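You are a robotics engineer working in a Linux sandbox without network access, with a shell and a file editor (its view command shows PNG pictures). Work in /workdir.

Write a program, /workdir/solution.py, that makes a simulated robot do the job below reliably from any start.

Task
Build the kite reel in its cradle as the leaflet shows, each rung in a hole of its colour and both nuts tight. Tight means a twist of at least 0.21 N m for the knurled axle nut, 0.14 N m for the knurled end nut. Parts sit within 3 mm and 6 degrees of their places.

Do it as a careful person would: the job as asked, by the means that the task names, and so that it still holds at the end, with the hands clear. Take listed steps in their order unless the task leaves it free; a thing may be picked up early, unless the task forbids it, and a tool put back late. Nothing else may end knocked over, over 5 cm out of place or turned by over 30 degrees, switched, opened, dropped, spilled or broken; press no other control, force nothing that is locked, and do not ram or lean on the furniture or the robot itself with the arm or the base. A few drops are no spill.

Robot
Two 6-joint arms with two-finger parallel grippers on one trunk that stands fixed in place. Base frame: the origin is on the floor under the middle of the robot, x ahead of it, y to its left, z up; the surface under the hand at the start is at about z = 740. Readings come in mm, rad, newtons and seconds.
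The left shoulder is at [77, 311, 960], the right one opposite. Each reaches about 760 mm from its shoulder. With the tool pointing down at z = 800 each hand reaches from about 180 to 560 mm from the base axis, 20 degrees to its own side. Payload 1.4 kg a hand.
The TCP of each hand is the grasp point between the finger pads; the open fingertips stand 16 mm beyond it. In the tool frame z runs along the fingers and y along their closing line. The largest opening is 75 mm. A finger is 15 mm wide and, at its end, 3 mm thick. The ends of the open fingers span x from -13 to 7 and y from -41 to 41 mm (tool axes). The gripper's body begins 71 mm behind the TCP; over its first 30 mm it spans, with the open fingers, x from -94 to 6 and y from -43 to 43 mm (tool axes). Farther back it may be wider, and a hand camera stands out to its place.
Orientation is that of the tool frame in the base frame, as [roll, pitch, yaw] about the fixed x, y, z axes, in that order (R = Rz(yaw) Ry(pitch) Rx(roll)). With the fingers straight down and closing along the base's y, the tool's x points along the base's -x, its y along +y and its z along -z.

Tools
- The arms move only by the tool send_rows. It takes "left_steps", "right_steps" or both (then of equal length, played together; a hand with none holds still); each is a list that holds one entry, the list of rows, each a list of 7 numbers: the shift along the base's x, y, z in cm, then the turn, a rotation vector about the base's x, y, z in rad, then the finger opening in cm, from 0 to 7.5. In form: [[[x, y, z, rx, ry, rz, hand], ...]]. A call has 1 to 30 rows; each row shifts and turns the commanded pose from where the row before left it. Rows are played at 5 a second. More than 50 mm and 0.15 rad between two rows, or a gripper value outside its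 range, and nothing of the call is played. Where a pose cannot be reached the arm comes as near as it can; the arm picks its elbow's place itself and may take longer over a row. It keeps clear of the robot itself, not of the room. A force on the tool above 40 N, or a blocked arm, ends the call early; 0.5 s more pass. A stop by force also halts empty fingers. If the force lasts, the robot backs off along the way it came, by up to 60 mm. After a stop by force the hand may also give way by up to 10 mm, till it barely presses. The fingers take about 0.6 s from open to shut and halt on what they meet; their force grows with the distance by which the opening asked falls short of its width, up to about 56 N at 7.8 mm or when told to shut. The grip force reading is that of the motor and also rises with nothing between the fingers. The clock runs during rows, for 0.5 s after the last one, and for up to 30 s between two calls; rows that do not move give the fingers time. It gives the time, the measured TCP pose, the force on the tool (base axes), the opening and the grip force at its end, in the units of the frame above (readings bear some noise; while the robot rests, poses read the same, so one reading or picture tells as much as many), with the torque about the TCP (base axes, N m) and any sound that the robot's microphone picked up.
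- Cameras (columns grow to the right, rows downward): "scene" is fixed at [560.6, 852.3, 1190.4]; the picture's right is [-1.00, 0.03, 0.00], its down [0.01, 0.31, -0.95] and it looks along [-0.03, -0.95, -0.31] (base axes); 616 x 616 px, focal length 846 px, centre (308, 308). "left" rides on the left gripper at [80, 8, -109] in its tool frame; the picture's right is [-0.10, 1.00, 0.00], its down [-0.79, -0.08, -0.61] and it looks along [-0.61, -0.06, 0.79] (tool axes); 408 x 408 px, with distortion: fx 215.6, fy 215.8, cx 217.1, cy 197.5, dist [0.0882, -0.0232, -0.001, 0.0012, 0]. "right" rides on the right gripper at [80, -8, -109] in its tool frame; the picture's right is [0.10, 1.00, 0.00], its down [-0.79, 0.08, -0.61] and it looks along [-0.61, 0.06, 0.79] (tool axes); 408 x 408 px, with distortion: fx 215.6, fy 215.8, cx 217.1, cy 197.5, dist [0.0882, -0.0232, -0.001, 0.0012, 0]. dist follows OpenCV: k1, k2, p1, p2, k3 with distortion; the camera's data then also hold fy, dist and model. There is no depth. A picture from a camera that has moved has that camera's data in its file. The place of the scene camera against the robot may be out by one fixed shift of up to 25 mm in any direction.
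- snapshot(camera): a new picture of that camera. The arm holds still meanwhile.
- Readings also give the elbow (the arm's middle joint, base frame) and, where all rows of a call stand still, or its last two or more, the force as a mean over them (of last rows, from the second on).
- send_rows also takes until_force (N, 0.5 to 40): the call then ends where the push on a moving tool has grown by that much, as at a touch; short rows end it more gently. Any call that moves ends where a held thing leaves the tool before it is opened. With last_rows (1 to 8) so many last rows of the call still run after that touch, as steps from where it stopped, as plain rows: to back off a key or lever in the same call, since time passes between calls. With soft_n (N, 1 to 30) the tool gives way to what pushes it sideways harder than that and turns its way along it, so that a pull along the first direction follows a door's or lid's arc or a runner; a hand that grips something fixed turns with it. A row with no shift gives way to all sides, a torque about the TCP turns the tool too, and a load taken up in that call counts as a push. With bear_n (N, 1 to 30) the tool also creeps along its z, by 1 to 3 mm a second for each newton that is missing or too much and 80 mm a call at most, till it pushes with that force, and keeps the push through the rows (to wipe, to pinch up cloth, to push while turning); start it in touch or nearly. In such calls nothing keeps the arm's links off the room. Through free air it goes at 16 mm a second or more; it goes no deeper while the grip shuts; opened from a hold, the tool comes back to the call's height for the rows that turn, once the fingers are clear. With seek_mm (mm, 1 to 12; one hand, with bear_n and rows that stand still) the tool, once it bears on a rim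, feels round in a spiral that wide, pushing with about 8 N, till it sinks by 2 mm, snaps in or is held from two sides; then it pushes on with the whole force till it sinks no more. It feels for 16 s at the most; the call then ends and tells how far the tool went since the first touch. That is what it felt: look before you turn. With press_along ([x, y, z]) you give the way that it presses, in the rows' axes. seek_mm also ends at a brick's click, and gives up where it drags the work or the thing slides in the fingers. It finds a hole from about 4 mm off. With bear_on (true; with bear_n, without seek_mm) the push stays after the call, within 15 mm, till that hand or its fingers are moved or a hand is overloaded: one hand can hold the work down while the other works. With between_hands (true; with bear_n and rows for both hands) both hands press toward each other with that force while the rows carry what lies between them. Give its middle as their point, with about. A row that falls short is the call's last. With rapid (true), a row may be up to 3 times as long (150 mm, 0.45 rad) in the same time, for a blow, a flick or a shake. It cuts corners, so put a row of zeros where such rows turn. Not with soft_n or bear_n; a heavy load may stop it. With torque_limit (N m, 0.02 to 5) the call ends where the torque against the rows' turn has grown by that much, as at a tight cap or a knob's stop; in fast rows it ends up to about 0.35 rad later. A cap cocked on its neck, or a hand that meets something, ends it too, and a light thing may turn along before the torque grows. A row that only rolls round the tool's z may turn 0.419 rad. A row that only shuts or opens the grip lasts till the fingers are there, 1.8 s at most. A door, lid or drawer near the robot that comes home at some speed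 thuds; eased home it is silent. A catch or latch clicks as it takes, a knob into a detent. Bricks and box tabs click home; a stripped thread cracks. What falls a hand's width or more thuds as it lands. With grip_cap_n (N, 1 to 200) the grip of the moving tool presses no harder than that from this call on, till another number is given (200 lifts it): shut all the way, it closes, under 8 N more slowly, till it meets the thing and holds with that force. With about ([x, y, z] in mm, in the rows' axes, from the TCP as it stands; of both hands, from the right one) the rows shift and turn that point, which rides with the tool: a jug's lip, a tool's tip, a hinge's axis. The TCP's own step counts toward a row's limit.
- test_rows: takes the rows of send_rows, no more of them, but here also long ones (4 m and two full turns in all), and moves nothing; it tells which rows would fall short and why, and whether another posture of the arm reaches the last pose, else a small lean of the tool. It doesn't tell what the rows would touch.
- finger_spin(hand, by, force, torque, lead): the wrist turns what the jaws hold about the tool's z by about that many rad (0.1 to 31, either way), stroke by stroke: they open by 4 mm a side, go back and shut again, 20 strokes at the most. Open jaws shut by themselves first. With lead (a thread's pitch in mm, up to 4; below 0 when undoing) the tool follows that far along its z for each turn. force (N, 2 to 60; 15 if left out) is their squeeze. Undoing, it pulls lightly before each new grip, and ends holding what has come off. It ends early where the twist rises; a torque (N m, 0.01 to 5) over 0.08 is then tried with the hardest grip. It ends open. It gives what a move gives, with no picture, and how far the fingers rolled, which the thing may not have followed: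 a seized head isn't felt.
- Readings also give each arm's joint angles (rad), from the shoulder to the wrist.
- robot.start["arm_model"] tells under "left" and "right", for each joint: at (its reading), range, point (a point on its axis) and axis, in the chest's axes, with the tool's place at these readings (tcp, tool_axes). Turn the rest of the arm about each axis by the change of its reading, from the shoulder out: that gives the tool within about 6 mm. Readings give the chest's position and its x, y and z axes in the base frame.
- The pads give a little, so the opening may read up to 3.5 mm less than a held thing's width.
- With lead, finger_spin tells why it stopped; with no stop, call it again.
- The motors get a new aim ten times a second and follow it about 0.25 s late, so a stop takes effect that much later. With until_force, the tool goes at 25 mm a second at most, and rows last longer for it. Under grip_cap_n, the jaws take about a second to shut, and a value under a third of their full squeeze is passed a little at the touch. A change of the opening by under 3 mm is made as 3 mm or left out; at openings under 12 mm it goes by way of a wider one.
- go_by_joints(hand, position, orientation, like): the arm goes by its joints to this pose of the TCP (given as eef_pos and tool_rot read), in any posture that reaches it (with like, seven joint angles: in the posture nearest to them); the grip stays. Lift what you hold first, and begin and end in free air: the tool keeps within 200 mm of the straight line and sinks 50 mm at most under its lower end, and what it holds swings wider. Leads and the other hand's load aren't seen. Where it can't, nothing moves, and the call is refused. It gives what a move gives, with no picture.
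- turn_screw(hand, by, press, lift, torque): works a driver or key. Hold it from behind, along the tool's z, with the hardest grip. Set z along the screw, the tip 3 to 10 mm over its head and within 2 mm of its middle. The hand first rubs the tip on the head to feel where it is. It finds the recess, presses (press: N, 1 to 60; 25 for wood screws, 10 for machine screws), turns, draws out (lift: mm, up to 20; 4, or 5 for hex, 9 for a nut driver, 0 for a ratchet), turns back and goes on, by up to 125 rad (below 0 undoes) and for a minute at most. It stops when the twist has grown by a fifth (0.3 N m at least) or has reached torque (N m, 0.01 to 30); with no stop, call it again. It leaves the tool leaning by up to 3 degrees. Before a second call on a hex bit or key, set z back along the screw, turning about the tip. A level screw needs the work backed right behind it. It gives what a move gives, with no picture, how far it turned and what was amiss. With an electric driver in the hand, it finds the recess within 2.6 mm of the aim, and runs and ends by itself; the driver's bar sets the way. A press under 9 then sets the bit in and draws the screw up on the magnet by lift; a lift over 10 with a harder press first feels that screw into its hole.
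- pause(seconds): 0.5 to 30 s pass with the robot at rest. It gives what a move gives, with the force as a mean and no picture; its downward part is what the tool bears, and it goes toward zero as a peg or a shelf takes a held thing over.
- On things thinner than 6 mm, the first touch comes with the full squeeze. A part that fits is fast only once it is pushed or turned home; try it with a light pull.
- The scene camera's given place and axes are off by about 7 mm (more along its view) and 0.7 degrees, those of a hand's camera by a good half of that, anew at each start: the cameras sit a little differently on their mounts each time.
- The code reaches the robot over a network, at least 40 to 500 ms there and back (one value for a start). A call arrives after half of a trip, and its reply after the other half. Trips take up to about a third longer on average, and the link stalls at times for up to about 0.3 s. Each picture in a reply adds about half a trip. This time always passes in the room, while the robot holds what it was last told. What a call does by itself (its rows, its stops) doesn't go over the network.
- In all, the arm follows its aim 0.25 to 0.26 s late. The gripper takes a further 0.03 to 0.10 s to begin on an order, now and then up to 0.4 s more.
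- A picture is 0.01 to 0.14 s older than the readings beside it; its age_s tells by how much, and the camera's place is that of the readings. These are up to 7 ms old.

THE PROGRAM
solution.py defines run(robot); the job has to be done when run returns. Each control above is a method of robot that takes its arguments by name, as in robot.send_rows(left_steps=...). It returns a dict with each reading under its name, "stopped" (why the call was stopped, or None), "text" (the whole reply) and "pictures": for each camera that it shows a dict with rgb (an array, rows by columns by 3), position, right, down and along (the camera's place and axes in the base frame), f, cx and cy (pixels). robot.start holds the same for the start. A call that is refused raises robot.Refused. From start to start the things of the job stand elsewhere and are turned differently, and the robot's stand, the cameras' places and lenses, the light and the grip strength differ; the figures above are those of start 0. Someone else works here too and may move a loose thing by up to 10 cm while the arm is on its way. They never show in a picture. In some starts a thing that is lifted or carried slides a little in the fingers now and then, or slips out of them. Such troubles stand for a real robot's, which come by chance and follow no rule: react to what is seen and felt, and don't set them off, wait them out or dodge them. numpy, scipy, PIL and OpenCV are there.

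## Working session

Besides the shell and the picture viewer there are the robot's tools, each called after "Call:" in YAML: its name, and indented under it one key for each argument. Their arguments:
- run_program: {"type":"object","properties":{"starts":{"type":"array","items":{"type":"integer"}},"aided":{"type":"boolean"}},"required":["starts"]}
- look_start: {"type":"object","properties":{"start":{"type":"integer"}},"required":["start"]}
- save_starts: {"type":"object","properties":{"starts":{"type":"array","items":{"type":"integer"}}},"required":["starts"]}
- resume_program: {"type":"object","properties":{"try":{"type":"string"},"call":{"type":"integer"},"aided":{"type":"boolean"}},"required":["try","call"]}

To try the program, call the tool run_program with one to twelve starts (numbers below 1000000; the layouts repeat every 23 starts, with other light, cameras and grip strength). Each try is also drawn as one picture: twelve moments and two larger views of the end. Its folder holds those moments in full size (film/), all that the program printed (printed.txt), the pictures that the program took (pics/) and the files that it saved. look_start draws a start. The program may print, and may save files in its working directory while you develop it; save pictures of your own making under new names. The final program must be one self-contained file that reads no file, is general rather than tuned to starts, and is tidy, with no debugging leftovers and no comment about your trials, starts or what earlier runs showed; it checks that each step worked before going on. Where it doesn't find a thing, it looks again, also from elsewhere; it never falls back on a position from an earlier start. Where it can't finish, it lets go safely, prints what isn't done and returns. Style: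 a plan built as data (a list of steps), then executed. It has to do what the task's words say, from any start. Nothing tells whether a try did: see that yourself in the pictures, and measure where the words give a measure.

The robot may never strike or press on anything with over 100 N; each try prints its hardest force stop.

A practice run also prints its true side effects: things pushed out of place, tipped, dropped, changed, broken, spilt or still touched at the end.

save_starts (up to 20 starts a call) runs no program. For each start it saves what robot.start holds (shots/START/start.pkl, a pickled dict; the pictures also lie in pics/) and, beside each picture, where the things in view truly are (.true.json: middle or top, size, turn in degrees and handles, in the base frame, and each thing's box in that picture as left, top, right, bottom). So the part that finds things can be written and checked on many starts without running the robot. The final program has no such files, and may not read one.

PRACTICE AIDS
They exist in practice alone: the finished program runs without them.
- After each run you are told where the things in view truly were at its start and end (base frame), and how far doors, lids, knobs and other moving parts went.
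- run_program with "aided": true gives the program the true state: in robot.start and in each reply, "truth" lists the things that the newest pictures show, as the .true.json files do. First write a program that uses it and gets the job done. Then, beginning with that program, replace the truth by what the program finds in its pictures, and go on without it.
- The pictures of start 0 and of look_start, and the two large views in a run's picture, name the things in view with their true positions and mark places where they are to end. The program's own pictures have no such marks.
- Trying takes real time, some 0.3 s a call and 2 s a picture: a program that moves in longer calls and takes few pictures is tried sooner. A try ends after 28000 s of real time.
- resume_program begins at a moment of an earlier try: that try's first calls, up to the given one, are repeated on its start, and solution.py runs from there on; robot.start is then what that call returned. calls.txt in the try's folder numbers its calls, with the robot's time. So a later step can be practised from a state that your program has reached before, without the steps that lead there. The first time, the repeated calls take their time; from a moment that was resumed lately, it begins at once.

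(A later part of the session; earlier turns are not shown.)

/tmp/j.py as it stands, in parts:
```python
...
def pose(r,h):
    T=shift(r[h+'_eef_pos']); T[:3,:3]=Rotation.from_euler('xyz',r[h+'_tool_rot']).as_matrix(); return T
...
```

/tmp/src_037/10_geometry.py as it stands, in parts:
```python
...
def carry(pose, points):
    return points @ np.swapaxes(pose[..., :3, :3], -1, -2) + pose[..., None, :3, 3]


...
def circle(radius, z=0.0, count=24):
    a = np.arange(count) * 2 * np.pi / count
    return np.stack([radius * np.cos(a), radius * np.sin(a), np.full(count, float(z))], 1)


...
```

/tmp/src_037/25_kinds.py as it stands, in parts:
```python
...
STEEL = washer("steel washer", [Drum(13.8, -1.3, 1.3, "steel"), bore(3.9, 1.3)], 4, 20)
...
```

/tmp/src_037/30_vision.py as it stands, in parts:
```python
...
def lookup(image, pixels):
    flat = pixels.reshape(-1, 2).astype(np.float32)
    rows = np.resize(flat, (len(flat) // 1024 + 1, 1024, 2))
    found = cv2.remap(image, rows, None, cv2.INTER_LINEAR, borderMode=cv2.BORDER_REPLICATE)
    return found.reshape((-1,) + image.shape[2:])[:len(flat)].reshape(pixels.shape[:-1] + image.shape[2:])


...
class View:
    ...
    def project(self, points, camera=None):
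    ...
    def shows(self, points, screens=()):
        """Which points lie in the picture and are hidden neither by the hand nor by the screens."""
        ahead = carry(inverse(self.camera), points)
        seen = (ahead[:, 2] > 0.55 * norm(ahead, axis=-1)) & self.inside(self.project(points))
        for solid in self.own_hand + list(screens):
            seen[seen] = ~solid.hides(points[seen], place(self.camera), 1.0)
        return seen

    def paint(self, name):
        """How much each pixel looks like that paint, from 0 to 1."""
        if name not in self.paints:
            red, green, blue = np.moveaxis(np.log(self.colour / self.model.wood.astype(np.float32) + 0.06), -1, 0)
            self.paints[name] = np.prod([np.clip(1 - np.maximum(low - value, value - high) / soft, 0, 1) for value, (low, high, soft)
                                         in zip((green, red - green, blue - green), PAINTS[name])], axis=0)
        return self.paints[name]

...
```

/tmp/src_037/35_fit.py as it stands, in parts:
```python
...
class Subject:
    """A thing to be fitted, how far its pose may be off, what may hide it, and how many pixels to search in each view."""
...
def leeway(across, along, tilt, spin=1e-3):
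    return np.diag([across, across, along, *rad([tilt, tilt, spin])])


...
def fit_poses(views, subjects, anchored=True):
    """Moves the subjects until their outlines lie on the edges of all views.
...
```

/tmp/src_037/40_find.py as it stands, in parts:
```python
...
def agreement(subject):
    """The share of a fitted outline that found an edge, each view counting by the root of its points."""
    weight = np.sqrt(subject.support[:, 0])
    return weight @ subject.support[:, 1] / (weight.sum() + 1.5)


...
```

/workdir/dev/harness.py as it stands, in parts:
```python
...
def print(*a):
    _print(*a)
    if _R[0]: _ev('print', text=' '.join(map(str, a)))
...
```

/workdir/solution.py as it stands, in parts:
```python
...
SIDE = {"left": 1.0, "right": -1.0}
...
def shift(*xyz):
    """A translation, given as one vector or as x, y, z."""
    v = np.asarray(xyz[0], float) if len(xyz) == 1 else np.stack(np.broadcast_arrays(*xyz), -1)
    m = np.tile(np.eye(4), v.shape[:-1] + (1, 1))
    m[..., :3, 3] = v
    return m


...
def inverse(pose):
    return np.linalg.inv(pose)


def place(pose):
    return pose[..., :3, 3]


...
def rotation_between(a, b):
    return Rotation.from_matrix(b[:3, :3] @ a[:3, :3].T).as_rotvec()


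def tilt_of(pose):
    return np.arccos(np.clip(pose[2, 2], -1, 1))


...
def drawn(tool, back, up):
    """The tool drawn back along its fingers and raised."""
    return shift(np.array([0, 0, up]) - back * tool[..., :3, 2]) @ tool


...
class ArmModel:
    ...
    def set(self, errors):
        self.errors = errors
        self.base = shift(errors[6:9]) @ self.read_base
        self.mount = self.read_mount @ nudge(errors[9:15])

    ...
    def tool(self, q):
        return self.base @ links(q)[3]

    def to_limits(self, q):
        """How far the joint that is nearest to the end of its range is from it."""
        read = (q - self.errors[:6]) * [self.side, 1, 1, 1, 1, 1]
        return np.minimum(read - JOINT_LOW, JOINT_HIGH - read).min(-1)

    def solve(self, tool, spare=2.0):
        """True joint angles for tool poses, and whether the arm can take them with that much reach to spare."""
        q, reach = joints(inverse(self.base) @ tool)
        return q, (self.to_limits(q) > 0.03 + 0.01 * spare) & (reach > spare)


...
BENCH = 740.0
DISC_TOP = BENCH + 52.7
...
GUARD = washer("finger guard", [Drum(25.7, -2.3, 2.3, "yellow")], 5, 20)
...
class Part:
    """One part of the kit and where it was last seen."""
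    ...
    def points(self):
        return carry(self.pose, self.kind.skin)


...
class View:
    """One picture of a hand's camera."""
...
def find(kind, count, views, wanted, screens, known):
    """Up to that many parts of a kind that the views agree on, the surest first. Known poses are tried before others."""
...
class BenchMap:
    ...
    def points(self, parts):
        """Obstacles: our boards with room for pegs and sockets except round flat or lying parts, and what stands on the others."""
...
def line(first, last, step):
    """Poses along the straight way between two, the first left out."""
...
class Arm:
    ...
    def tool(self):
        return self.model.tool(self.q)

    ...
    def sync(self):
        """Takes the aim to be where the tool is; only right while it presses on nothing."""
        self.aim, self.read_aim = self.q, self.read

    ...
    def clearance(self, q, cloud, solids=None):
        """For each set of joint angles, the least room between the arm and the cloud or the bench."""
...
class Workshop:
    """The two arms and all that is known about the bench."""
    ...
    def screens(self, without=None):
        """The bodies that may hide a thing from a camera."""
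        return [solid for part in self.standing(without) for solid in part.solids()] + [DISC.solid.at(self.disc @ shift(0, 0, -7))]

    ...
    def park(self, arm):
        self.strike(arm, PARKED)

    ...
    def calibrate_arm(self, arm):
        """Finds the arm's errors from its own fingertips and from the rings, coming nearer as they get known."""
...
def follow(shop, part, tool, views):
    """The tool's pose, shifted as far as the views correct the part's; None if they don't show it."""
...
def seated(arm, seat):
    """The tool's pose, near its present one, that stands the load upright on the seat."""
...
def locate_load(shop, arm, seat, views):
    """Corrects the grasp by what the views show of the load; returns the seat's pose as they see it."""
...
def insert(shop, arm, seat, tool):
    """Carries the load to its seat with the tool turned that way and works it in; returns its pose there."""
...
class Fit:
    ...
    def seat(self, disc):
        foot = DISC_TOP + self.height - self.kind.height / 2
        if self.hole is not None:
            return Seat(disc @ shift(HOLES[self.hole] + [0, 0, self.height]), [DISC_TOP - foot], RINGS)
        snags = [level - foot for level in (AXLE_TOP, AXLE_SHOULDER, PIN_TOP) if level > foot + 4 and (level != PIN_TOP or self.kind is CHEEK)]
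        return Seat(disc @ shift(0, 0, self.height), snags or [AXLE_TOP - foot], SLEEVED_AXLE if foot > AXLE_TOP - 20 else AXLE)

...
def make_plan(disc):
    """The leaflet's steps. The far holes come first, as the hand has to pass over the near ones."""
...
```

View /tmp/m1.png

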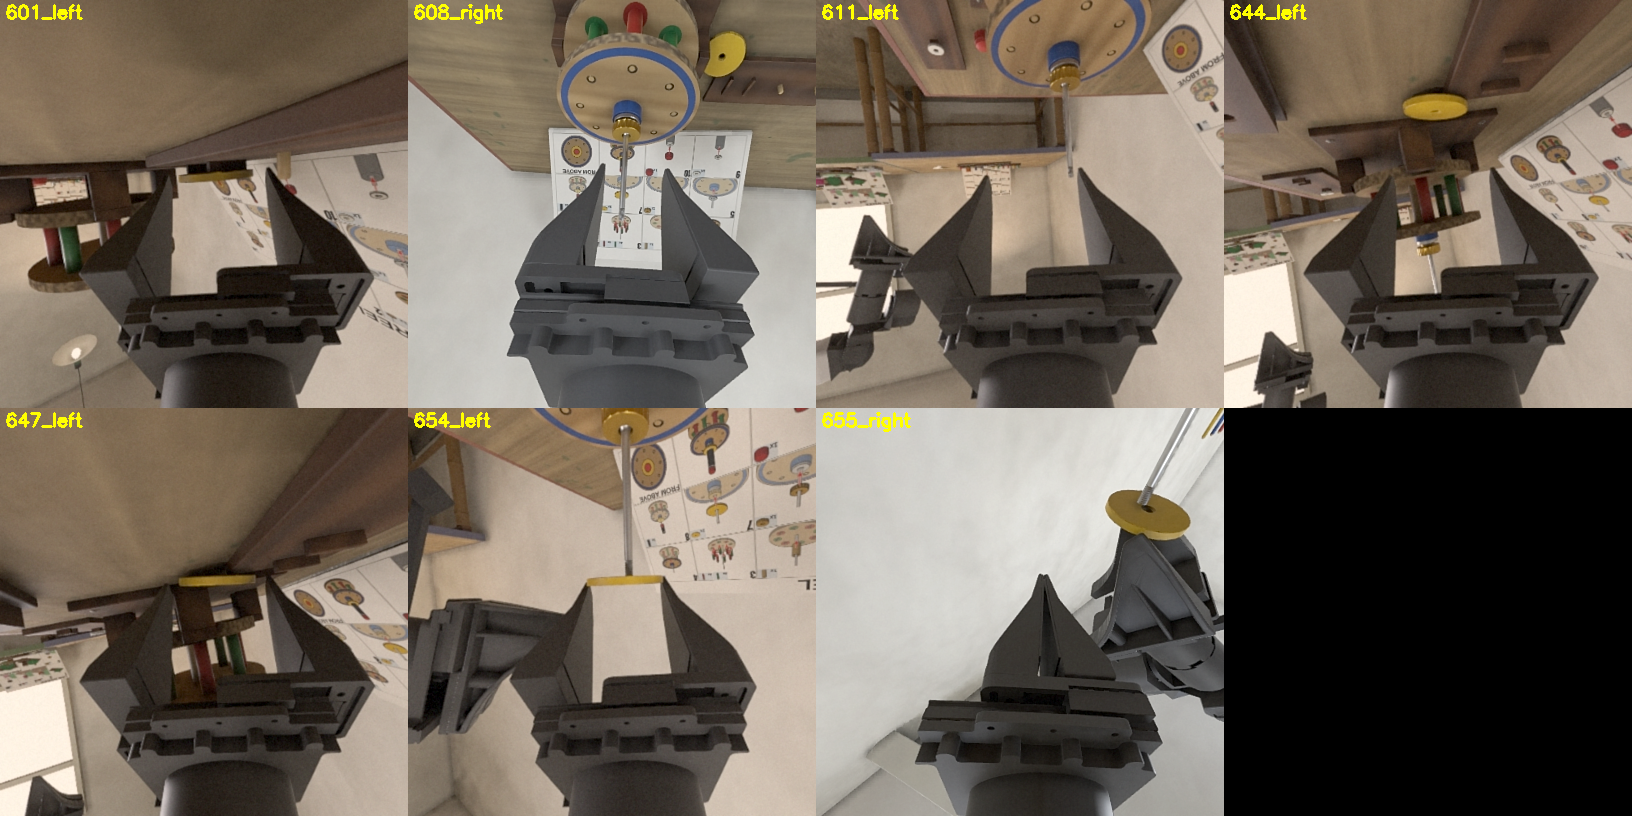

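View /tmp/m2.png

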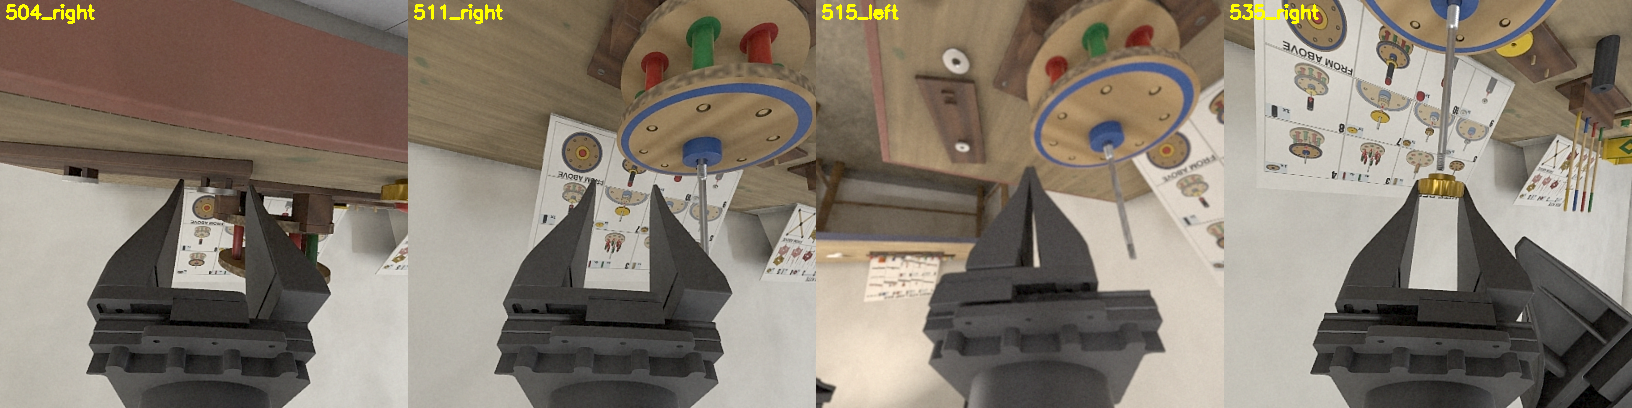

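```bash
cd /workdir && cat src/30_vision.py src/35_fit.py; cat runs/037_start179/pics/654_left.json; head -c 1500 dev/fake.py
```

```text
# ----------------------------------------------------------------------------
# Pictures
# ----------------------------------------------------------------------------
# Bounds on log green, log red/green and log blue/green, all against the wood of the bottom cheek, and their softness.
PAINTS = {
    "red": ((-2.4, 0.4, 0.3), (0.40, 3.0, 0.22), (-0.25, 0.45, 0.15)),
    "green": ((-1.8, 0.4, 0.3), (-3.0, -0.36, 0.18), (-0.7, 0.10, 0.12)),
    "blue": ((-2.2, 0.4, 0.3), (-3.0, -0.35, 0.15), (0.60, 3.0, 0.20)),
    "yellow": ((-0.8, 1.2, 0.5), (-0.12, 0.15, 0.10), (-3.0, -0.55, 0.35)),
    "brass": ((-1.6, 0.8, 0.5), (-0.05, 0.30, 0.10), (-3.0, -0.35, 0.25)),
    "pale": ((-0.6, 0.8, 0.5), (-0.08, 0.06, 0.07), (-0.25, 0.00, 0.11)),
    "steel": ((-0.8, 0.8, 0.6), (-0.27, -0.13, 0.08), (0.28, 0.50, 0.10)),
    "metal": ((-1.5, 0.8, 0.6), (-0.27, -0.08, 0.08), (0.20, 0.50, 0.12)),
    "nylon": ((0.1, 1.4, 0.8), (-0.27, -0.13, 0.08), (0.28, 0.50, 0.10)),
    "grey": ((-1.0, 1.4, 0.6), (-0.27, -0.10, 0.10), (0.22, 0.50, 0.14)),
    "black": ((-3.0, -0.70, 0.35), (-0.30, -0.09, 0.08), (0.25, 0.60, 0.10)),
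    "dark": ((-4.0, -0.70, 0.80), (-3.0, 3.0, 1.0), (-3.0, 3.0, 1.0)),
    "board": ((-1.6, -0.40, 0.20), (0.06, 0.35, 0.06), (0.0, 0.30, 0.10)),
}
# How much any edge counts as the border of a paint that mirrors its surroundings or takes on their tint.
BORROWED = {"steel": 0.25, "brass": 0.25, "grey": 0.65}
# What a paint looks like edge on and from below.
SHADED = {"nylon": "grey", "steel": "grey"}
USUAL_WOOD = np.array([130.0, 100.0, 63.5])


def lookup(image, pixels):
    flat = pixels.reshape(-1, 2).astype(np.float32)
    rows = np.resize(flat, (len(flat) // 1024 + 1, 1024, 2))
    found = cv2.remap(image, rows, None, cv2.INTER_LINEAR, borderMode=cv2.BORDER_REPLICATE)
    return found.reshape((-1,) + image.shape[2:])[:len(flat)].reshape(pixels.shape[:-1] + image.shape[2:])


def camera_pose(picture):
    pose = shift(picture["position"])
    axes = np.array([picture["right"], picture["down"], picture["along"]], float).T
    pose[:3, :3] = Rotation.from_matrix(axes).as_matrix()
    return pose


class View:
    """One picture of a hand's camera."""

    def __init__(self, picture, model, hand, gap, slack):
        self.model, self.hand, self.gap, self.slack = model, hand, gap, slack
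        self.colour = cv2.GaussianBlur(np.asarray(picture["rgb"], np.float32), (0, 0), 0.7)
        self.focal = np.array([picture["f"], picture["fy"]])
        self.middle = np.array([picture["cx"], picture["cy"]])
        self.lens = np.array(picture["dist"], float)
        self.read_camera = camera_pose(picture)
        self.locate()

    def locate(self):
        self.q = self.model.true_joints(self.read_camera @ inverse(self.model.read_mount)) + self.slack
        self.tool = self.model.tool(self.q)
        self.camera = self.tool @ self.model.mount
        self.own_hand = [solid.at(self.tool) for solid in hand_solids(self.hand, self.gap)[:4]]
        self.paints = {}

    def project(self, points, camera=None):
        camera = self.camera if camera is None else camera
        local = (points - place(camera)) @ camera[:3, :3]
        flat = local[..., :2] / np.maximum(local[..., 2:], 1e-3)
        k1, k2, p1, p2, k3 = self.lens
        x, y = flat[..., 0], flat[..., 1]
        r2 = np.minimum(x * x + y * y, 2.6)
        gain = 1 + r2 * (k1 + r2 * (k2 + r2 * k3))
        bent = [x * gain + 2 * p1 * x * y + p2 * (r2 + 2 * x * x), y * gain + 2 * p2 * x * y + p1 * (r2 + 2 * y * y)]
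        return np.stack(bent, -1) * self.focal + self.middle

    def on_level(self, pixels, z):
        """Where the pixels' rays meet the level z."""
        flat = cv2.undistortPoints(((pixels - self.middle) / self.focal)[:, None], np.eye(3), self.lens)[:, 0]
        rays = np.c_[flat, np.ones(len(flat))] @ self.camera[:3, :3].T
        return place(self.camera) + rays * (z - self.camera[2, 3]) / np.minimum(rays[:, 2:], -1e-3)

    def inside(self, pixels, border=3):
        return ((pixels > border) & (pixels < np.array(self.colour.shape[1::-1]) - 1 - border)).all(-1)

    def shows(self, points, screens=()):
        """Which points lie in the picture and are hidden neither by the hand nor by the screens."""
        ahead = carry(inverse(self.camera), points)
        seen = (ahead[:, 2] > 0.55 * norm(ahead, axis=-1)) & self.inside(self.project(points))
        for solid in self.own_hand + list(screens):
            seen[seen] = ~solid.hides(points[seen], place(self.camera), 1.0)
        return seen

    def paint(self, name):
        """How much each pixel looks like that paint, from 0 to 1."""
        if name not in self.paints:
            red, green, blue = np.moveaxis(np.log(self.colour / self.model.wood.astype(np.float32) + 0.06), -1, 0)
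            self.paints[name] = np.prod([np.clip(1 - np.maximum(low - value, value - high) / soft, 0, 1) for value, (low, high, soft)
                                         in zip((green, red - green, blue - green), PAINTS[name])], axis=0)
        return self.paints[name]

    def edge_strength(self, pixels, outward, paint):
        """The contrast across each pixel, and how much it looks like the border of that paint."""
        contrast = norm(lookup(self.colour, pixels + 0.7 * outward) - lookup(self.colour, pixels - 0.7 * outward), axis=-1)
        within, without = (lookup(self.paint(paint), pixels + s * outward) for s in (-1.7, 1.7))
        return contrast, contrast / (contrast + 8) * np.maximum(within - 0.6 * without, BORROWED.get(paint, 0))


# ----------------------------------------------------------------------------
# Fitting the outlines of known things to pictures
# ----------------------------------------------------------------------------
JOINT_PLAY = rad([0.06, 0.04, 0.04, 0.06, 0.12, 0.12])


class Trace:
    """The outline of a thing in one view, as far as it is not hidden."""

    def __init__(self, view, drums, pose, screens=(), step_px=2.5):
        self.view = view
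        eye = carry(inverse(pose), place(view.camera)[None])[0]
        points, outward, paints = [np.zeros((0, 3))], [np.zeros((0, 2))], []
        for drum in drums:
            pixel = norm(eye - drum.middle) / view.focal[0]
            if not drum.shows_outline(eye, pixel):
                continue
            local, along = drum.outline(eye, step_px * pixel)
            world = carry(pose, local)
            pixels = view.project(world)
            across = unit(view.project(carry(pose, local + 0.1 * along)) - pixels) @ [[0, 1], [-1, 0]]
            across *= np.sign((across * (pixels - view.project(carry(pose, drum.middle[None])))).sum(1))[:, None]
            seen = view.inside(pixels) if isinstance(drum, Wire) else view.shows(world, screens)
            for other in drums:
                if other is not drum and other.solid:
                    seen &= ~other.solid.hides(local, eye, -0.3)
            points.append(local[seen])
            outward.append(across[seen])
            paints += [SHADED.get(drum.paint, drum.paint) if unit(eye)[2] < 0.2 else drum.paint] * seen.sum()
        self.points, self.outward, self.paints = np.vstack(points), np.vstack(outward), np.array(paints)
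        self.edges, self.weight = np.zeros((len(paints), 2)), np.zeros(len(paints))

    def strength(self, pixels):
        """Contrast and border likeness for pixels shaped (..., points, 2)."""
        contrast, score = np.zeros((2,) + pixels.shape[:-1])
        for paint in set(self.paints):
            mine = self.paints == paint
            contrast[..., mine], score[..., mine] = self.view.edge_strength(pixels[..., mine, :], self.outward[mine], paint)
        return contrast, score * self.view.inside(pixels)

    def best_slide(self, pixels, reach):
        """The shift in the picture that lays the outline best on what is seen."""
        steps = np.arange(-reach, reach + 0.1)
        slides = np.stack(np.meshgrid(steps, steps), -1).reshape(-1, 1, 2)
        score = self.strength(pixels + slides)[1].sum(-1) * (1 - 0.2 * (slides[:, 0] ** 2).sum(-1) / reach**2)
        return slides[score.argmax()]

    def snap(self, pixels, reach):
        """Finds the edge next to each outline point, to a fraction of a pixel."""
        steps = np.arange(-reach - 1, reach + 1.1, 0.5)
        contrast, score = self.strength(pixels + steps[:, None, None] * self.outward)
        before, here, after = contrast[:-2], contrast[1:-1], contrast[2:]
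        score = score[1:-1] * ((here >= before) & (here > after)) / (1 + 0.5 * (steps[1:-1, None] / reach) ** 2)
        best = score.argmax(0), np.arange(len(pixels))
        offset = 0.25 * (before - after)[best] / np.minimum((before - 2 * here + after)[best], -1e-6)
        self.edges = pixels + (steps[1:-1][best[0]] + np.clip(offset, -0.5, 0.5))[:, None] * self.outward
        self.weight = np.clip(4 * score[best] - 0.2, 0, 1)

    def misfit(self, pixels):
        return ((pixels - self.edges) * self.outward).sum(-1)


def ring_blobs(view):
    """Middles of the red and green patches of a picture, with 0 for red and 1 for green."""
    blobs = []
    for kind, paint in enumerate(("red", "green")):
        mask = (view.paint(paint) > 0.5).astype(np.uint8)
        for contour in cv2.findContours(mask, cv2.RETR_EXTERNAL, cv2.CHAIN_APPROX_NONE)[0]:
            m = cv2.moments(cv2.convexHull(contour))
            if 15 < m["m00"] < 2500:
                blobs.append((m["m10"] / m["m00"], m["m01"] / m["m00"], kind))
    return np.array(blobs).reshape(-1, 3)


def guess_disc(view):
    """The pose of the bottom cheek from its wreath of coloured rings, or None."""
    blobs = ring_blobs(view)
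    if len(blobs) < 5:
        return None
    spots = view.on_level(blobs[:, :2], DISC_TOP) @ [1, 1j, 0]
    holes = HOLES @ [1, 1j, 0]
    wrong = 99 * (np.arange(8)[:, None] % 2 != blobs[:, 2])
    best = (3.5, None, None, None)
    for i, j in np.argwhere(np.abs(spots[:, None] - spots) < 125):
        first = int(blobs[i, 2])
        for second in range(first + 1, first + 4):
            scale = (spots[j] - spots[i]) / (holes[second] - holes[first])
            if second % 2 == blobs[j, 2] and 0.8 < abs(scale) < 1.25:
                wreath = spots[i] + scale * (holes - holes[first])
                miss = np.abs(wreath[:, None] - spots) + wrong
                score = np.maximum(1 - miss.min(1) / 12, 0).sum()
                if score > best[0]:
                    best = (score, miss, wreath.mean(), np.angle(scale))
    _, miss, middle, yaw = best
    if miss is None:
        return None
    rough = shift(middle.real, middle.imag, DISC_TOP) @ turn(Z, yaw)
    hit = miss.min(1) < 10
    seen = blobs[miss.argmin(1)[hit], :2]
    fitted = least_squares(lambda x: np.r_[(view.project(carry(rough @ nudge(x), HOLES[hit])) - seen).ravel(), 5 * x[3:]],
                           np.zeros(6), loss="soft_l1")
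    return rough @ nudge(fitted.x)


def lay_on(view, drums, pose, slide=0):
    """The pose at which an outline lies on the edges of one view, or None if it finds too few."""
    for reach in (3, 2, 1.5):
        trace = Trace(view, drums, pose)
        if len(trace.points) < 40:
            return None
        pixels = view.project(carry(pose, trace.points))
        trace.snap(pixels + (trace.best_slide(pixels, slide) if slide else 0), reach)
        scale, slide = np.array([10, 10, 10, 0.1, 0.1, 0.1]), 0

        def misfit(x):
            return np.r_[trace.weight * trace.misfit(view.project(carry(pose @ nudge(x * scale), trace.points))), 0.2 * x]

        fitted = least_squares(misfit, least_squares(misfit, np.zeros(6)).x, loss="cauchy", f_scale=0.4)
        pose = pose @ nudge(fitted.x * scale)
    return pose if np.mean((trace.weight > 0.5) & (np.abs(fitted.fun[:-6]) < 0.6)) > 0.6 else None


def sight_disc(view):
    """The pose of the bottom cheek as this one view shows it, or None."""
    pose = guess_disc(view)
    return None if pose is None else lay_on(view, RINGS, pose)


def sight_fingers(view):
    """The two fingertips in the tool frame, and their pixels; None if they don't stand out."""
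    edges = finger_edges(view.gap)
    poses = [lay_on(view, [edge], view.tool, slide=22) for edge in edges]
    if any(pose is None for pose in poses):
        return None
    tips = np.array([edge.chain[3] for edge in edges])
    return tips, np.vstack([view.project(carry(pose, tip[None])) for pose, tip in zip(poses, tips)])


def calibrate(model, disc, rings, tips, loose):
    """Fits an arm's errors to (view, pixels) of the rings and (view, points, pixels) of its fingertips.

    Returns the disc's pose, refitted if it is loose, and the chi-square of each view of the rings."""
    read = np.array([view.read_camera for view, _ in rings]) @ inverse(model.read_mount)
    count, slack = len(model.SPREAD), np.array([view.slack for view, _ in rings])

    def moved(x):
        return disc @ shift(100 * x[-3] * loose, 100 * x[-2] * loose, 0) @ turn(Z, 0.3 * x[-1] * loose)

    def misfit(x):
        model.set(model.EXPECTED + x[:count] * model.SPREAD)
        cameras = model.tool(model.true_joints(read) + slack + x[count:-3].reshape(-1, 6) * JOINT_PLAY) @ model.mount
        holes = carry(moved(x), HOLES)
        off = [view.project(holes, camera) - pixels for (view, pixels), camera in zip(rings, cameras)]
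        off += [view.project(points, model.mount) - pixels for view, points, pixels in tips]
        return np.r_[np.concatenate(off).ravel() / 0.2, x]

    start = np.r_[(model.errors - model.EXPECTED) / model.SPREAD, np.zeros(6 * len(rings) + 3)]
    fitted = least_squares(misfit, start, method="lm").x
    off = np.hstack([misfit(fitted)[:16 * len(rings)].reshape(-1, 16), fitted[count:-3].reshape(-1, 6)])
    return moved(fitted), (off**2).sum(1)


@dataclass
class Subject:
    """A thing to be fitted, how far its pose may be off, what may hide it, and how many pixels to search in each view."""
    drums: list
    pose: np.ndarray
    spread: np.ndarray
    screens: list = ()
    search: tuple = (6,)
    support: list = ()

    @property
    def solids(self):
        return [drum.solid.at(self.pose) for drum in self.drums if drum.solid]


def leeway(across, along, tilt, spin=1e-3):
    return np.diag([across, across, along, *rad([tilt, tilt, spin])])


CAMERA_PLAY = np.r_[1.0, 1.0, 1.0, rad([0.17] * 3)]


def fit_poses(views, subjects, anchored=True):
    """Moves the subjects until their outlines lie on the edges of all views.

    If anchored, the first view sets the frame; the other cameras may be off a little. Each subject's
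    support becomes, for each view, the number of outline points that show and the share that found an edge."""
    starts, count = [subject.pose for subject in subjects], 6 * len(subjects)
    x = np.zeros(count + 6 * len(views))

    def poses(x):
        cameras = [view.camera @ nudge(off * CAMERA_PLAY * (k > 0 or not anchored))
                   for k, (view, off) in enumerate(zip(views, x[count:].reshape(-1, 6)))]
        return [start @ nudge(s.spread @ off) for s, start, off in zip(subjects, starts, x.reshape(-1, 6))], cameras

    def outlines(x):
        things, cameras = poses(x)
        return [trace.view.project(carry(things[i], trace.points), cameras[k]) for i, k, trace in traces]

    def misfit(x):
        off = [trace.weight * trace.misfit(pixels) for (_, _, trace), pixels in zip(traces, outlines(x))]
        return np.concatenate(off + [np.zeros(0)])

    for reach in (2.5, 2.0, 1.5):
        traces = [(i, k, Trace(view, s.drums, s.pose, [*s.screens, *(b for o in subjects if o is not s for b in o.solids)]))
                  for i, s in enumerate(subjects) for k, view in enumerate(views)]
        traces = [entry for entry in traces if len(entry[2].points) > 5]
        for (i, k, trace), pixels in zip(traces, outlines(x)):
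            search = np.resize(subjects[i].search, len(views))[k] * (reach > 2)
            trace.snap(pixels + (trace.best_slide(pixels, search) if search else 0), reach)
        for softness in (20.0, 1.2, 0.6) if reach > 2 else (0.6, 0.5):
            off = misfit(x)
            slopes = np.stack([(misfit(x + 1e-3 * step) - off) / 1e-3 for step in np.eye(len(x))], -1)
            weighted = slopes.T / (1 + (off / softness) ** 2)
            x = x - np.linalg.solve(weighted @ slopes + 0.5 * np.eye(len(x)), weighted @ off + 0.5 * x)
        for subject, pose in zip(subjects, poses(x)[0]):
            subject.pose = pose
    for subject in subjects:
        subject.support = np.zeros((len(views), 2))
    for (i, k, trace), pixels in zip(traces, outlines(x)):
        subjects[i].support[k] = len(pixels), np.mean(trace.weight / (1 + (trace.misfit(pixels) / 0.9) ** 4))
{"position": [494.5, -34.0, 991.5], "right": [0.5271, 0.8482, -0.0529], "down": [-0.1171, 0.1341, 0.984], "along": [0.8418, -0.5124, 0.17], "f": 215.6, "cx": 217.1, "cy": 197.5, "fy": 215.8, "dist": [0.0882, -0.0232, -0.001, 0.0012, 0], "model": "radial", "age_s": 0.018}# ideal robot without pictures: runs the handling code's control flow offline
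import os; exec(open('/workdir/dev/synth.py').read())
class Bot:
    Refused=ValueError
    def __init__(s,rep):
        s.start=rep; s.P={}; s.gap={}; s.t=0; s.n=0; s.width=None; s.sweeps=0
        for h in SIDE:
            T=shift(rep[h+'_eef_pos']); T[:3,:3]=Rotation.from_euler('xyz',rep[h+'_tool_rot']).as_matrix(); s.P[h]=T; s.gap[h]=rep[h+'_finger_gap']
    def send_rows(s,**k):
        stopped=None
        for h in SIDE:
            rows=k.get(h+'_steps',[[]])[0]; assert len(rows)<=30
            for r in rows:
                assert norm(r[:3])<=5 and norm(r[3:6])<=0.15 and 0<=r[6]<=7.5,r
                s.P[h][:3,3]+=10*np.array(r[:3]); s.P[h][:3,:3]=Rotation.from_rotvec(r[3:6]).as_matrix()@s.P[h][:3,:3]; s.gap[h]=r[6]*10 or s.width or 0
            s.t+=0.2*len(rows)
        s.t+=0.8; s.n+=1
        if 'torque_limit' in k:
            s.sweeps+=1; stopped='torque' if s.sweeps>20 else None
        d=dict(stopped=stopped,text='')
        for h in SIDE: d.update({h+'_eef_pos':place(s.P[h]).tolist(),h+'_tool_rot':Rotation.from_matrix(s.P[h][:3,:3]).as_euler('xyz'),h+'_finger_gap':s.gap[h],h+'_finger_force':0,h+'_moment':[0,0,0]})
        return d
class V:
    own_hand=[]
def look(arm): bot.pics+=1; return V()
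Arm.look=look
def fit_poses(views,subjects,anchored=True):
    for s in subjects: s.support=np.array([[100,0.8]]*len(views))
_take=take
def take(shop,c):
    bot.width=c.part.kind.width; 
```

Call:
save_starts:
  starts: [173,179]

```text
shots/173: start.pkl, pics/000_scene.true.json, pics/000_right.true.json, pics/000_left.true.json
shots/179: start.pkl, pics/000_scene.true.json, pics/000_right.true.json, pics/000_left.true.json
```

```bash
mkdir -p /tmp/rp && cd /workdir && grep -n "def agreement" -A8 solution.py && grep -n "^AXLE\|^DISC\|^PIN_TOP\|^SLEEVED\|^RINGS\|^BENCH\|^SWING" solution.py && cat > dev/replay.py <<'EOF'
# replays the calibration of a clean run from its pictures
import sys, glob, json, os, pickle, time
sys.path.insert(0, '/workdir')
import importlib
S = importlib.import_module(os.environ.get('SOL', 'solution'))
globals().update({k: v for k, v in vars(S).items() if not k.startswith('__')})
from PIL import Image
np.set_printoptions(precision=2, suppress=True, linewidth=170)
def pics(run):
    fs = [f for f in glob.glob(f'/workdir/runs/{run}/pics/*.json') if 'true' not in f and not os.path.basename(f).startswith('000')]
    return sorted(fs, key=lambda f: int(os.path.basename(f).split('_')[0]))
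def load(f):
    d = json.load(open(f)); d['rgb'] = np.array(Image.open(f[:-5] + '.png').convert('RGB')); return d
class Bot:
    Refused = ValueError
    def __init__(s, run):
        s.start = pickle.load(open('/workdir/shots/%s/start.pkl' % run.split('start')[1], 'rb')); s.P = {}; s.gap = {}; s.fs = pics(run); s.k = 0
        for h in SIDE:
            T = shift(s.start[h + '_eef_pos']); T[:3, :3] = Rotation.from_euler('xyz', s.start[h + '_tool_rot']).as_matrix(); s.P[h] = T; s.gap[h] = s.start[h + '_finger_gap']
    def send_rows(s, **k):
        for h in SIDE:
            for r in k.get(h + '_steps', [[]])[0]:
                s.P[h][:3, 3] += 10 * np.array(r[:3]); s.P[h][:3, :3] = Rotation.from_rotvec(r[3:6]).as_matrix() @ s.P[h][:3, :3]; s.gap[h] = r[6] * 10
        d = dict(stopped=None, text='')
        for h in SIDE: d.update({h + '_eef_pos': place(s.P[h]).tolist(), h + '_tool_rot': Rotation.from_matrix(s.P[h][:3, :3]).as_euler('xyz'), h + '_finger_gap': s.gap[h], h + '_finger_force': 0, h + '_moment': [0, 0, 0]})
        return d
    def snapshot(s, camera):
        while camera not in s.fs[s.k]: s.k += 1
        s.k += 1
        return dict(pictures={camera: load(s.fs[s.k - 1])})
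def calibrated(run):
    bot = Bot(run); shop = Workshop(bot); f = f'/tmp/rp/{run}.pkl'
    if os.path.exists(f):
        shop.disc, st = pickle.load(open(f, 'rb'))
        for a in shop.arms: a.model.wood = st[a.hand][1]; a.model.set(st[a.hand][0])
        return shop
    for a in shop.arms: shop.park(a)
    for a in shop.arms: shop.calibrate_arm(a)
    pickle.dump((shop.disc, {a.hand: (a.model.errors, a.model.wood) for a in shop.arms}), open(f, 'wb'))
    return shop
def view(shop, run, n, gap, slack=0.0):
    f = glob.glob(f'/workdir/runs/{run}/pics/{n:03d}_*t.json')[0]; arm = shop.arms['left' in f]
    return View(load(f), arm.model, arm.hand, gap, np.r_[slack, np.zeros(5)])
def fitted_till(shop, kind):
    shop.parts = []
    for st in make_plan(shop.disc)[1:]:
        if isinstance(st, Fit):
            if st.kind is kind: return st
            shop.parts.append(Part(st.kind, st.seat(shop.disc).pose, True))
        else: shop.parts[-1].pose[2, 3] = DISC_TOP + st.height
if __name__ == '__main__':
    for run in sys.argv[1:]:
        t = time.time(); shop = calibrated(run); print(run, place(shop.disc), time.time() - t)
EOF
(python dev/replay.py 037_start173 & python dev/replay.py 037_start179; wait) 2>&1 | tail -20
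```

```text
765:def agreement(subject):
766-    """The share of a fitted outline that found an edge, each view counting by the root of its points."""
767-    weight = np.sqrt(subject.support[:, 0])
768-    return weight @ subject.support[:, 1] / (weight.sum() + 1.5)
769-
770-
771-def turned_to_holes(pose, views):
772-    """The top cheek's pose, spun so that its holes lie on the darkest spots."""
773-    spins = pose @ turn(Z, rad(np.arange(0, 45, 1.5)))
28:SWING_BACKLASH = rad(0.09)
186:BENCH = 740.0
187:DISC_TOP = BENCH + 52.7
188:PIN_TOP = BENCH + 110.0
189:AXLE_SHOULDER = BENCH + 138.0
190:AXLE_TOP = BENCH + 233.7
311:RINGS = [Drum(11.0, 0, 0, colour, hole) for hole, colour in zip(HOLES, HOLE_COLOURS)]
312:DISC = Drum(75.0, -40, 0, None)
313:AXLE = [Drum(2.87, 97, AXLE_TOP - DISC_TOP, "metal")]
314:SLEEVED_AXLE = [Drum(2.87, 169, AXLE_TOP - DISC_TOP, "metal"), Drum(13.6, 95.8, 164.8, "black")]
365:AXLE_NUT = Kind("axle nut", [Drum(14.6, -4.5, 6.2, "brass"), Drum(8.5, -7, -4.5, None), bore(4, 6.2)], 29, 14, (0, 8), 28,
037_start179 [609.5  -93.97 792.7 ] 12.682416677474976
037_start173 [565.48  -1.02 792.7 ] 15.191795587539673
```

```bash
cd /workdir && cat > /tmp/r179.py <<'EOF'
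exec(open('/workdir/dev/replay.py').read().split("if __name__")[0])
run='037_start179'; shop=calibrated(run); step=fitted_till(shop,GUARD); seat=step.seat(shop.disc)
R,L=shop.arms
v=[view(shop,run,654,51),view(shop,run,655,0)]
g=view(shop,run,647,69); h=view(shop,run,644,69)
def setarm(a,vw):
    a.read=vw.read_camera@inverse(a.model.read_mount); a.gap=vw.gap; a.slack=np.zeros(6); a.sync()
setarm(L,v[0]); setarm(R,v[1])
print('grip tool',place(g.tool),'tilt',np.degrees(np.arccos(-g.tool[2,2])), 'q',np.degrees(g.q))
print('hover tool',place(L.tool),'tilt',np.degrees(np.arccos(-L.tool[2,2])),'q',np.degrees(L.q),'lim',L.model.to_limits(L.q))
print('room L-R',L.clearance(L.q,R.points()), R.clearance(R.q,L.points()))
part=Part(GUARD,shift(place(g.tool)[0],place(g.tool)[1],BENCH+2.5))
found=find(GUARD,1,[view(shop,run,n,0) for n in (616,618,620,622,624,626,630,632,634,636,638,640)],lambda s:True,shop.screens(),[])
part=found[0]; print('guard',place(part.pose),np.degrees(tilt_of(part.pose)))
print(follow(shop,part,g.tool,[g,h]) is not None,place(part.pose))
L.load=part; L.grasp=inverse(g.tool)@part.pose; L.grasp[1,3]=0; print('grasp',place(L.grasp),'held',place(L.tool@L.grasp),np.degrees(tilt_of(L.tool@L.grasp)))
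pose=locate_load(shop,L,seat,v); print('seat',place(seat.pose),'seen',place(pose),'rise',seat.rise,'grasp',place(L.grasp),'held',place(L.tool@L.grasp),np.degrees(tilt_of(L.tool@L.grasp)))
entry=drawn(seated(L,pose),0,seat.rise); goal=drawn(entry,0,10); print('goal',place(goal),np.degrees(rotation_between(L.tool,goal)))
ln=line(L.aimed,goal,6); q,ok=L.model.solve(ln,spare=-3.0); print(np.degrees(q),ok)
for up in (0,10,20,30,-10,-20): q,ok=L.model.solve(drawn(L.tool,0,up),spare=-3.0); print(up,np.degrees(q),ok)
EOF
python /tmp/r179.py; sed -n '/^class ArmModel/,/^# ---/p' solution.py; sed -n '/^def joints/,/^class ArmModel/p' solution.py
```

```text
grip tool [621.32  28.2  759.55] tilt 50.658528074017596 q [-18.83  70.92  39.18  17.56  35.8   46.4 ]
hover tool [603.43 -89.13 991.67] tilt 58.12438320355144 q [-35.49  59.89  14.76  33.52  -3.03  -5.39] lim 0.4926849916483652
room L-R [30.] [30.]
guard [620.99  25.14 750.91] 12.523424739561527
True [621.08  26.94 745.2 ]
grasp [10.13  0.    9.93] held [605.73 -91.29 977.84] 2.4246803230530163
seat [609.5  -93.97 885.5 ] seen [612.51 -91.67 886.26] rise 90.70000000000005 grasp [ 8.84  0.14 10.61] held [606.91 -91.77 978.57] 0.9902800923973468
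goal [ 609.06  -88.99 1000.06] [0. 0. 0.]
[[-35.31  64.16   5.35  38.66  -2.88  -5.3 ]
 [-35.14  66.45   0.    41.72  -2.74  -5.21]] [ True False]
0 [-35.49  59.89  14.76  33.52  -3.03  -5.39] True
10 [-35.49  64.17   3.92  40.09  -3.03  -5.39] True
20 [-35.49  65.07   0.    43.1   -3.03  -5.39] False
30 [-35.49  64.08   0.    44.09  -3.03  -5.39] False
-10 [-35.49  58.22  20.31  29.65  -3.03  -5.39] True
-20 [-35.49  57.25  24.47  26.46  -3.03  -5.39] True
class ArmModel:
    """How the readings of one arm relate to where its tool and camera truly are."""

    # Joint zeros, base shift, camera mount and how much the joints sag.
    EXPECTED = np.r_[rad([0, -0.45, -0.3, 0.5, 0, 0]), np.zeros(9), rad(1)]
    SPREAD = np.r_[rad([1, 0.5, 0.5, 3.5, 2.5, 3.5]), [20, 10, 5], [3, 3, 6], rad([0.35] * 3), rad(0.25)]

    def __init__(self, hand):
        self.side, self.read_base = SIDE[hand], shift(60, 300 * SIDE[hand], 960)
        self.read_mount = np.eye(4)
        self.wood = USUAL_WOOD
        self.set(self.EXPECTED)

    def set(self, errors):
        self.errors = errors
        self.base = shift(errors[6:9]) @ self.read_base
        self.mount = self.read_mount @ nudge(errors[9:15])

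    def joint_error(self, q):
        _, lean, bend, nod, wag, roll = np.moveaxis(q, -1, 0)
        out, down = np.sin(lean + bend + nod + ELBOW_BEND), np.cos(lean + bend + nod + ELBOW_BEND)
        sag = [0 * lean,
               0.44 * np.sin(lean) + 0.27 * np.sin(lean + bend) + 0.09 * out * np.cos(wag),
               0.18 * np.sin(lean + bend) + 0.21 * out * np.cos(wag),
               0.23 * out * np.cos(wag) + 0.50 * down * np.cos(roll),
               0.18 * down * np.sin(wag) - 0.39 * down * np.sin(roll),
               0.57 * down * np.sin(wag) * np.cos(roll) - 0.22 * out * np.sin(roll)]
        return self.errors[:6] + self.errors[15] * np.stack(sag, -1)

    def true_joints(self, read_tool):
        q = joints(inverse(self.read_base) @ read_tool)[0]
        return q + self.joint_error(q)

    def read_tool(self, q):
        return self.read_base @ links(q - self.joint_error(q - self.errors[:6]))[3]

    def tool(self, q):
        return self.base @ links(q)[3]

    def to_limits(self, q):
        """How far the joint that is nearest to the end of its range is from it."""
        read = (q - self.errors[:6]) * [self.side, 1, 1, 1, 1, 1]
        return np.minimum(read - JOINT_LOW, JOINT_HIGH - read).min(-1)

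    def solve(self, tool, spare=2.0):
        """True joint angles for tool poses, and whether the arm can take them with that much reach to spare."""
        q, reach = joints(inverse(self.base) @ tool)
        return q, (self.to_limits(q) > 0.03 + 0.01 * spare) & (reach > spare)


# ----------------------------------------------------------------------------
def joints(tool):
    """Joint angles for tool poses given from the arm's base, and the reach to spare."""
    w = place(tool @ shift(-TCP_FROM_WRIST))
    swing = np.arctan2(w[..., 1], w[..., 0])
    m = turn(Z, -swing) @ tool
    pitch = np.arctan2(m[..., 0, 2], m[..., 2, 2]) % (2 * np.pi)
    out = np.hypot(w[..., 0], w[..., 1]) - 20 - WRIST * np.sin(pitch)
    up = w[..., 2] - WRIST * np.cos(pitch)
    far = np.hypot(out, up)
    bend = np.arccos(np.clip((far**2 - UPPER_ARM**2 - FOREARM**2) / (2 * UPPER_ARM * FOREARM), -1, 1))
    lean = np.arctan2(out, up) - np.arctan2(FOREARM * np.sin(bend), UPPER_ARM + FOREARM * np.cos(bend))
    q = [swing, lean, bend, pitch - lean - bend - ELBOW_BEND,
         -np.arcsin(np.clip(m[..., 1, 2], -1, 1)), np.arctan2(m[..., 1, 0], m[..., 1, 1])]
    return np.stack(q, -1), UPPER_ARM + FOREARM - far


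class ArmModel:
```

```bash
cd /workdir && cat > /tmp/r173.py <<'EOF'
exec(open('/workdir/dev/replay.py').read().split("if __name__")[0])
run='037_start173'; shop=calibrated(run); step=fitted_till(shop,STEEL); seat=step.seat(shop.disc)
v=[view(shop,run,511,40),view(shop,run,515,0)]
part=Part(STEEL,seat.pose)
seen=Subject(STEEL.drums,part.pose,leeway(1.5,3,2),shop.screens(part)); fit_poses(v,[seen],anchored=False)
print(agreement(seen),seen.support,place(seen.pose)-place(part.pose),np.degrees(tilt_of(seen.pose)))
for vw in v:
    pts=carry(seat.pose,np.vstack([circle(r,1.3,24) for r in (7,9,11)])); ok=vw.shows(pts,shop.screens())
    print(ok.mean(),{p:round(float(lookup(vw.paint(p),vw.project(pts[ok])).mean()),2) for p in ('blue','steel','grey','metal')})
EOF
python /tmp/r173.py
```

```text
0.4058768336123926 [[32.    0.4 ]
 [30.    0.52]] [-0.59 -0.35 -1.97] 1.7572083514617498
1.0 {'blue': 0.38, 'steel': 0.34, 'grey': 0.43, 'metal': 0.44}
1.0 {'blue': 0.67, 'steel': 0.25, 'grey': 0.27, 'metal': 0.27}
```

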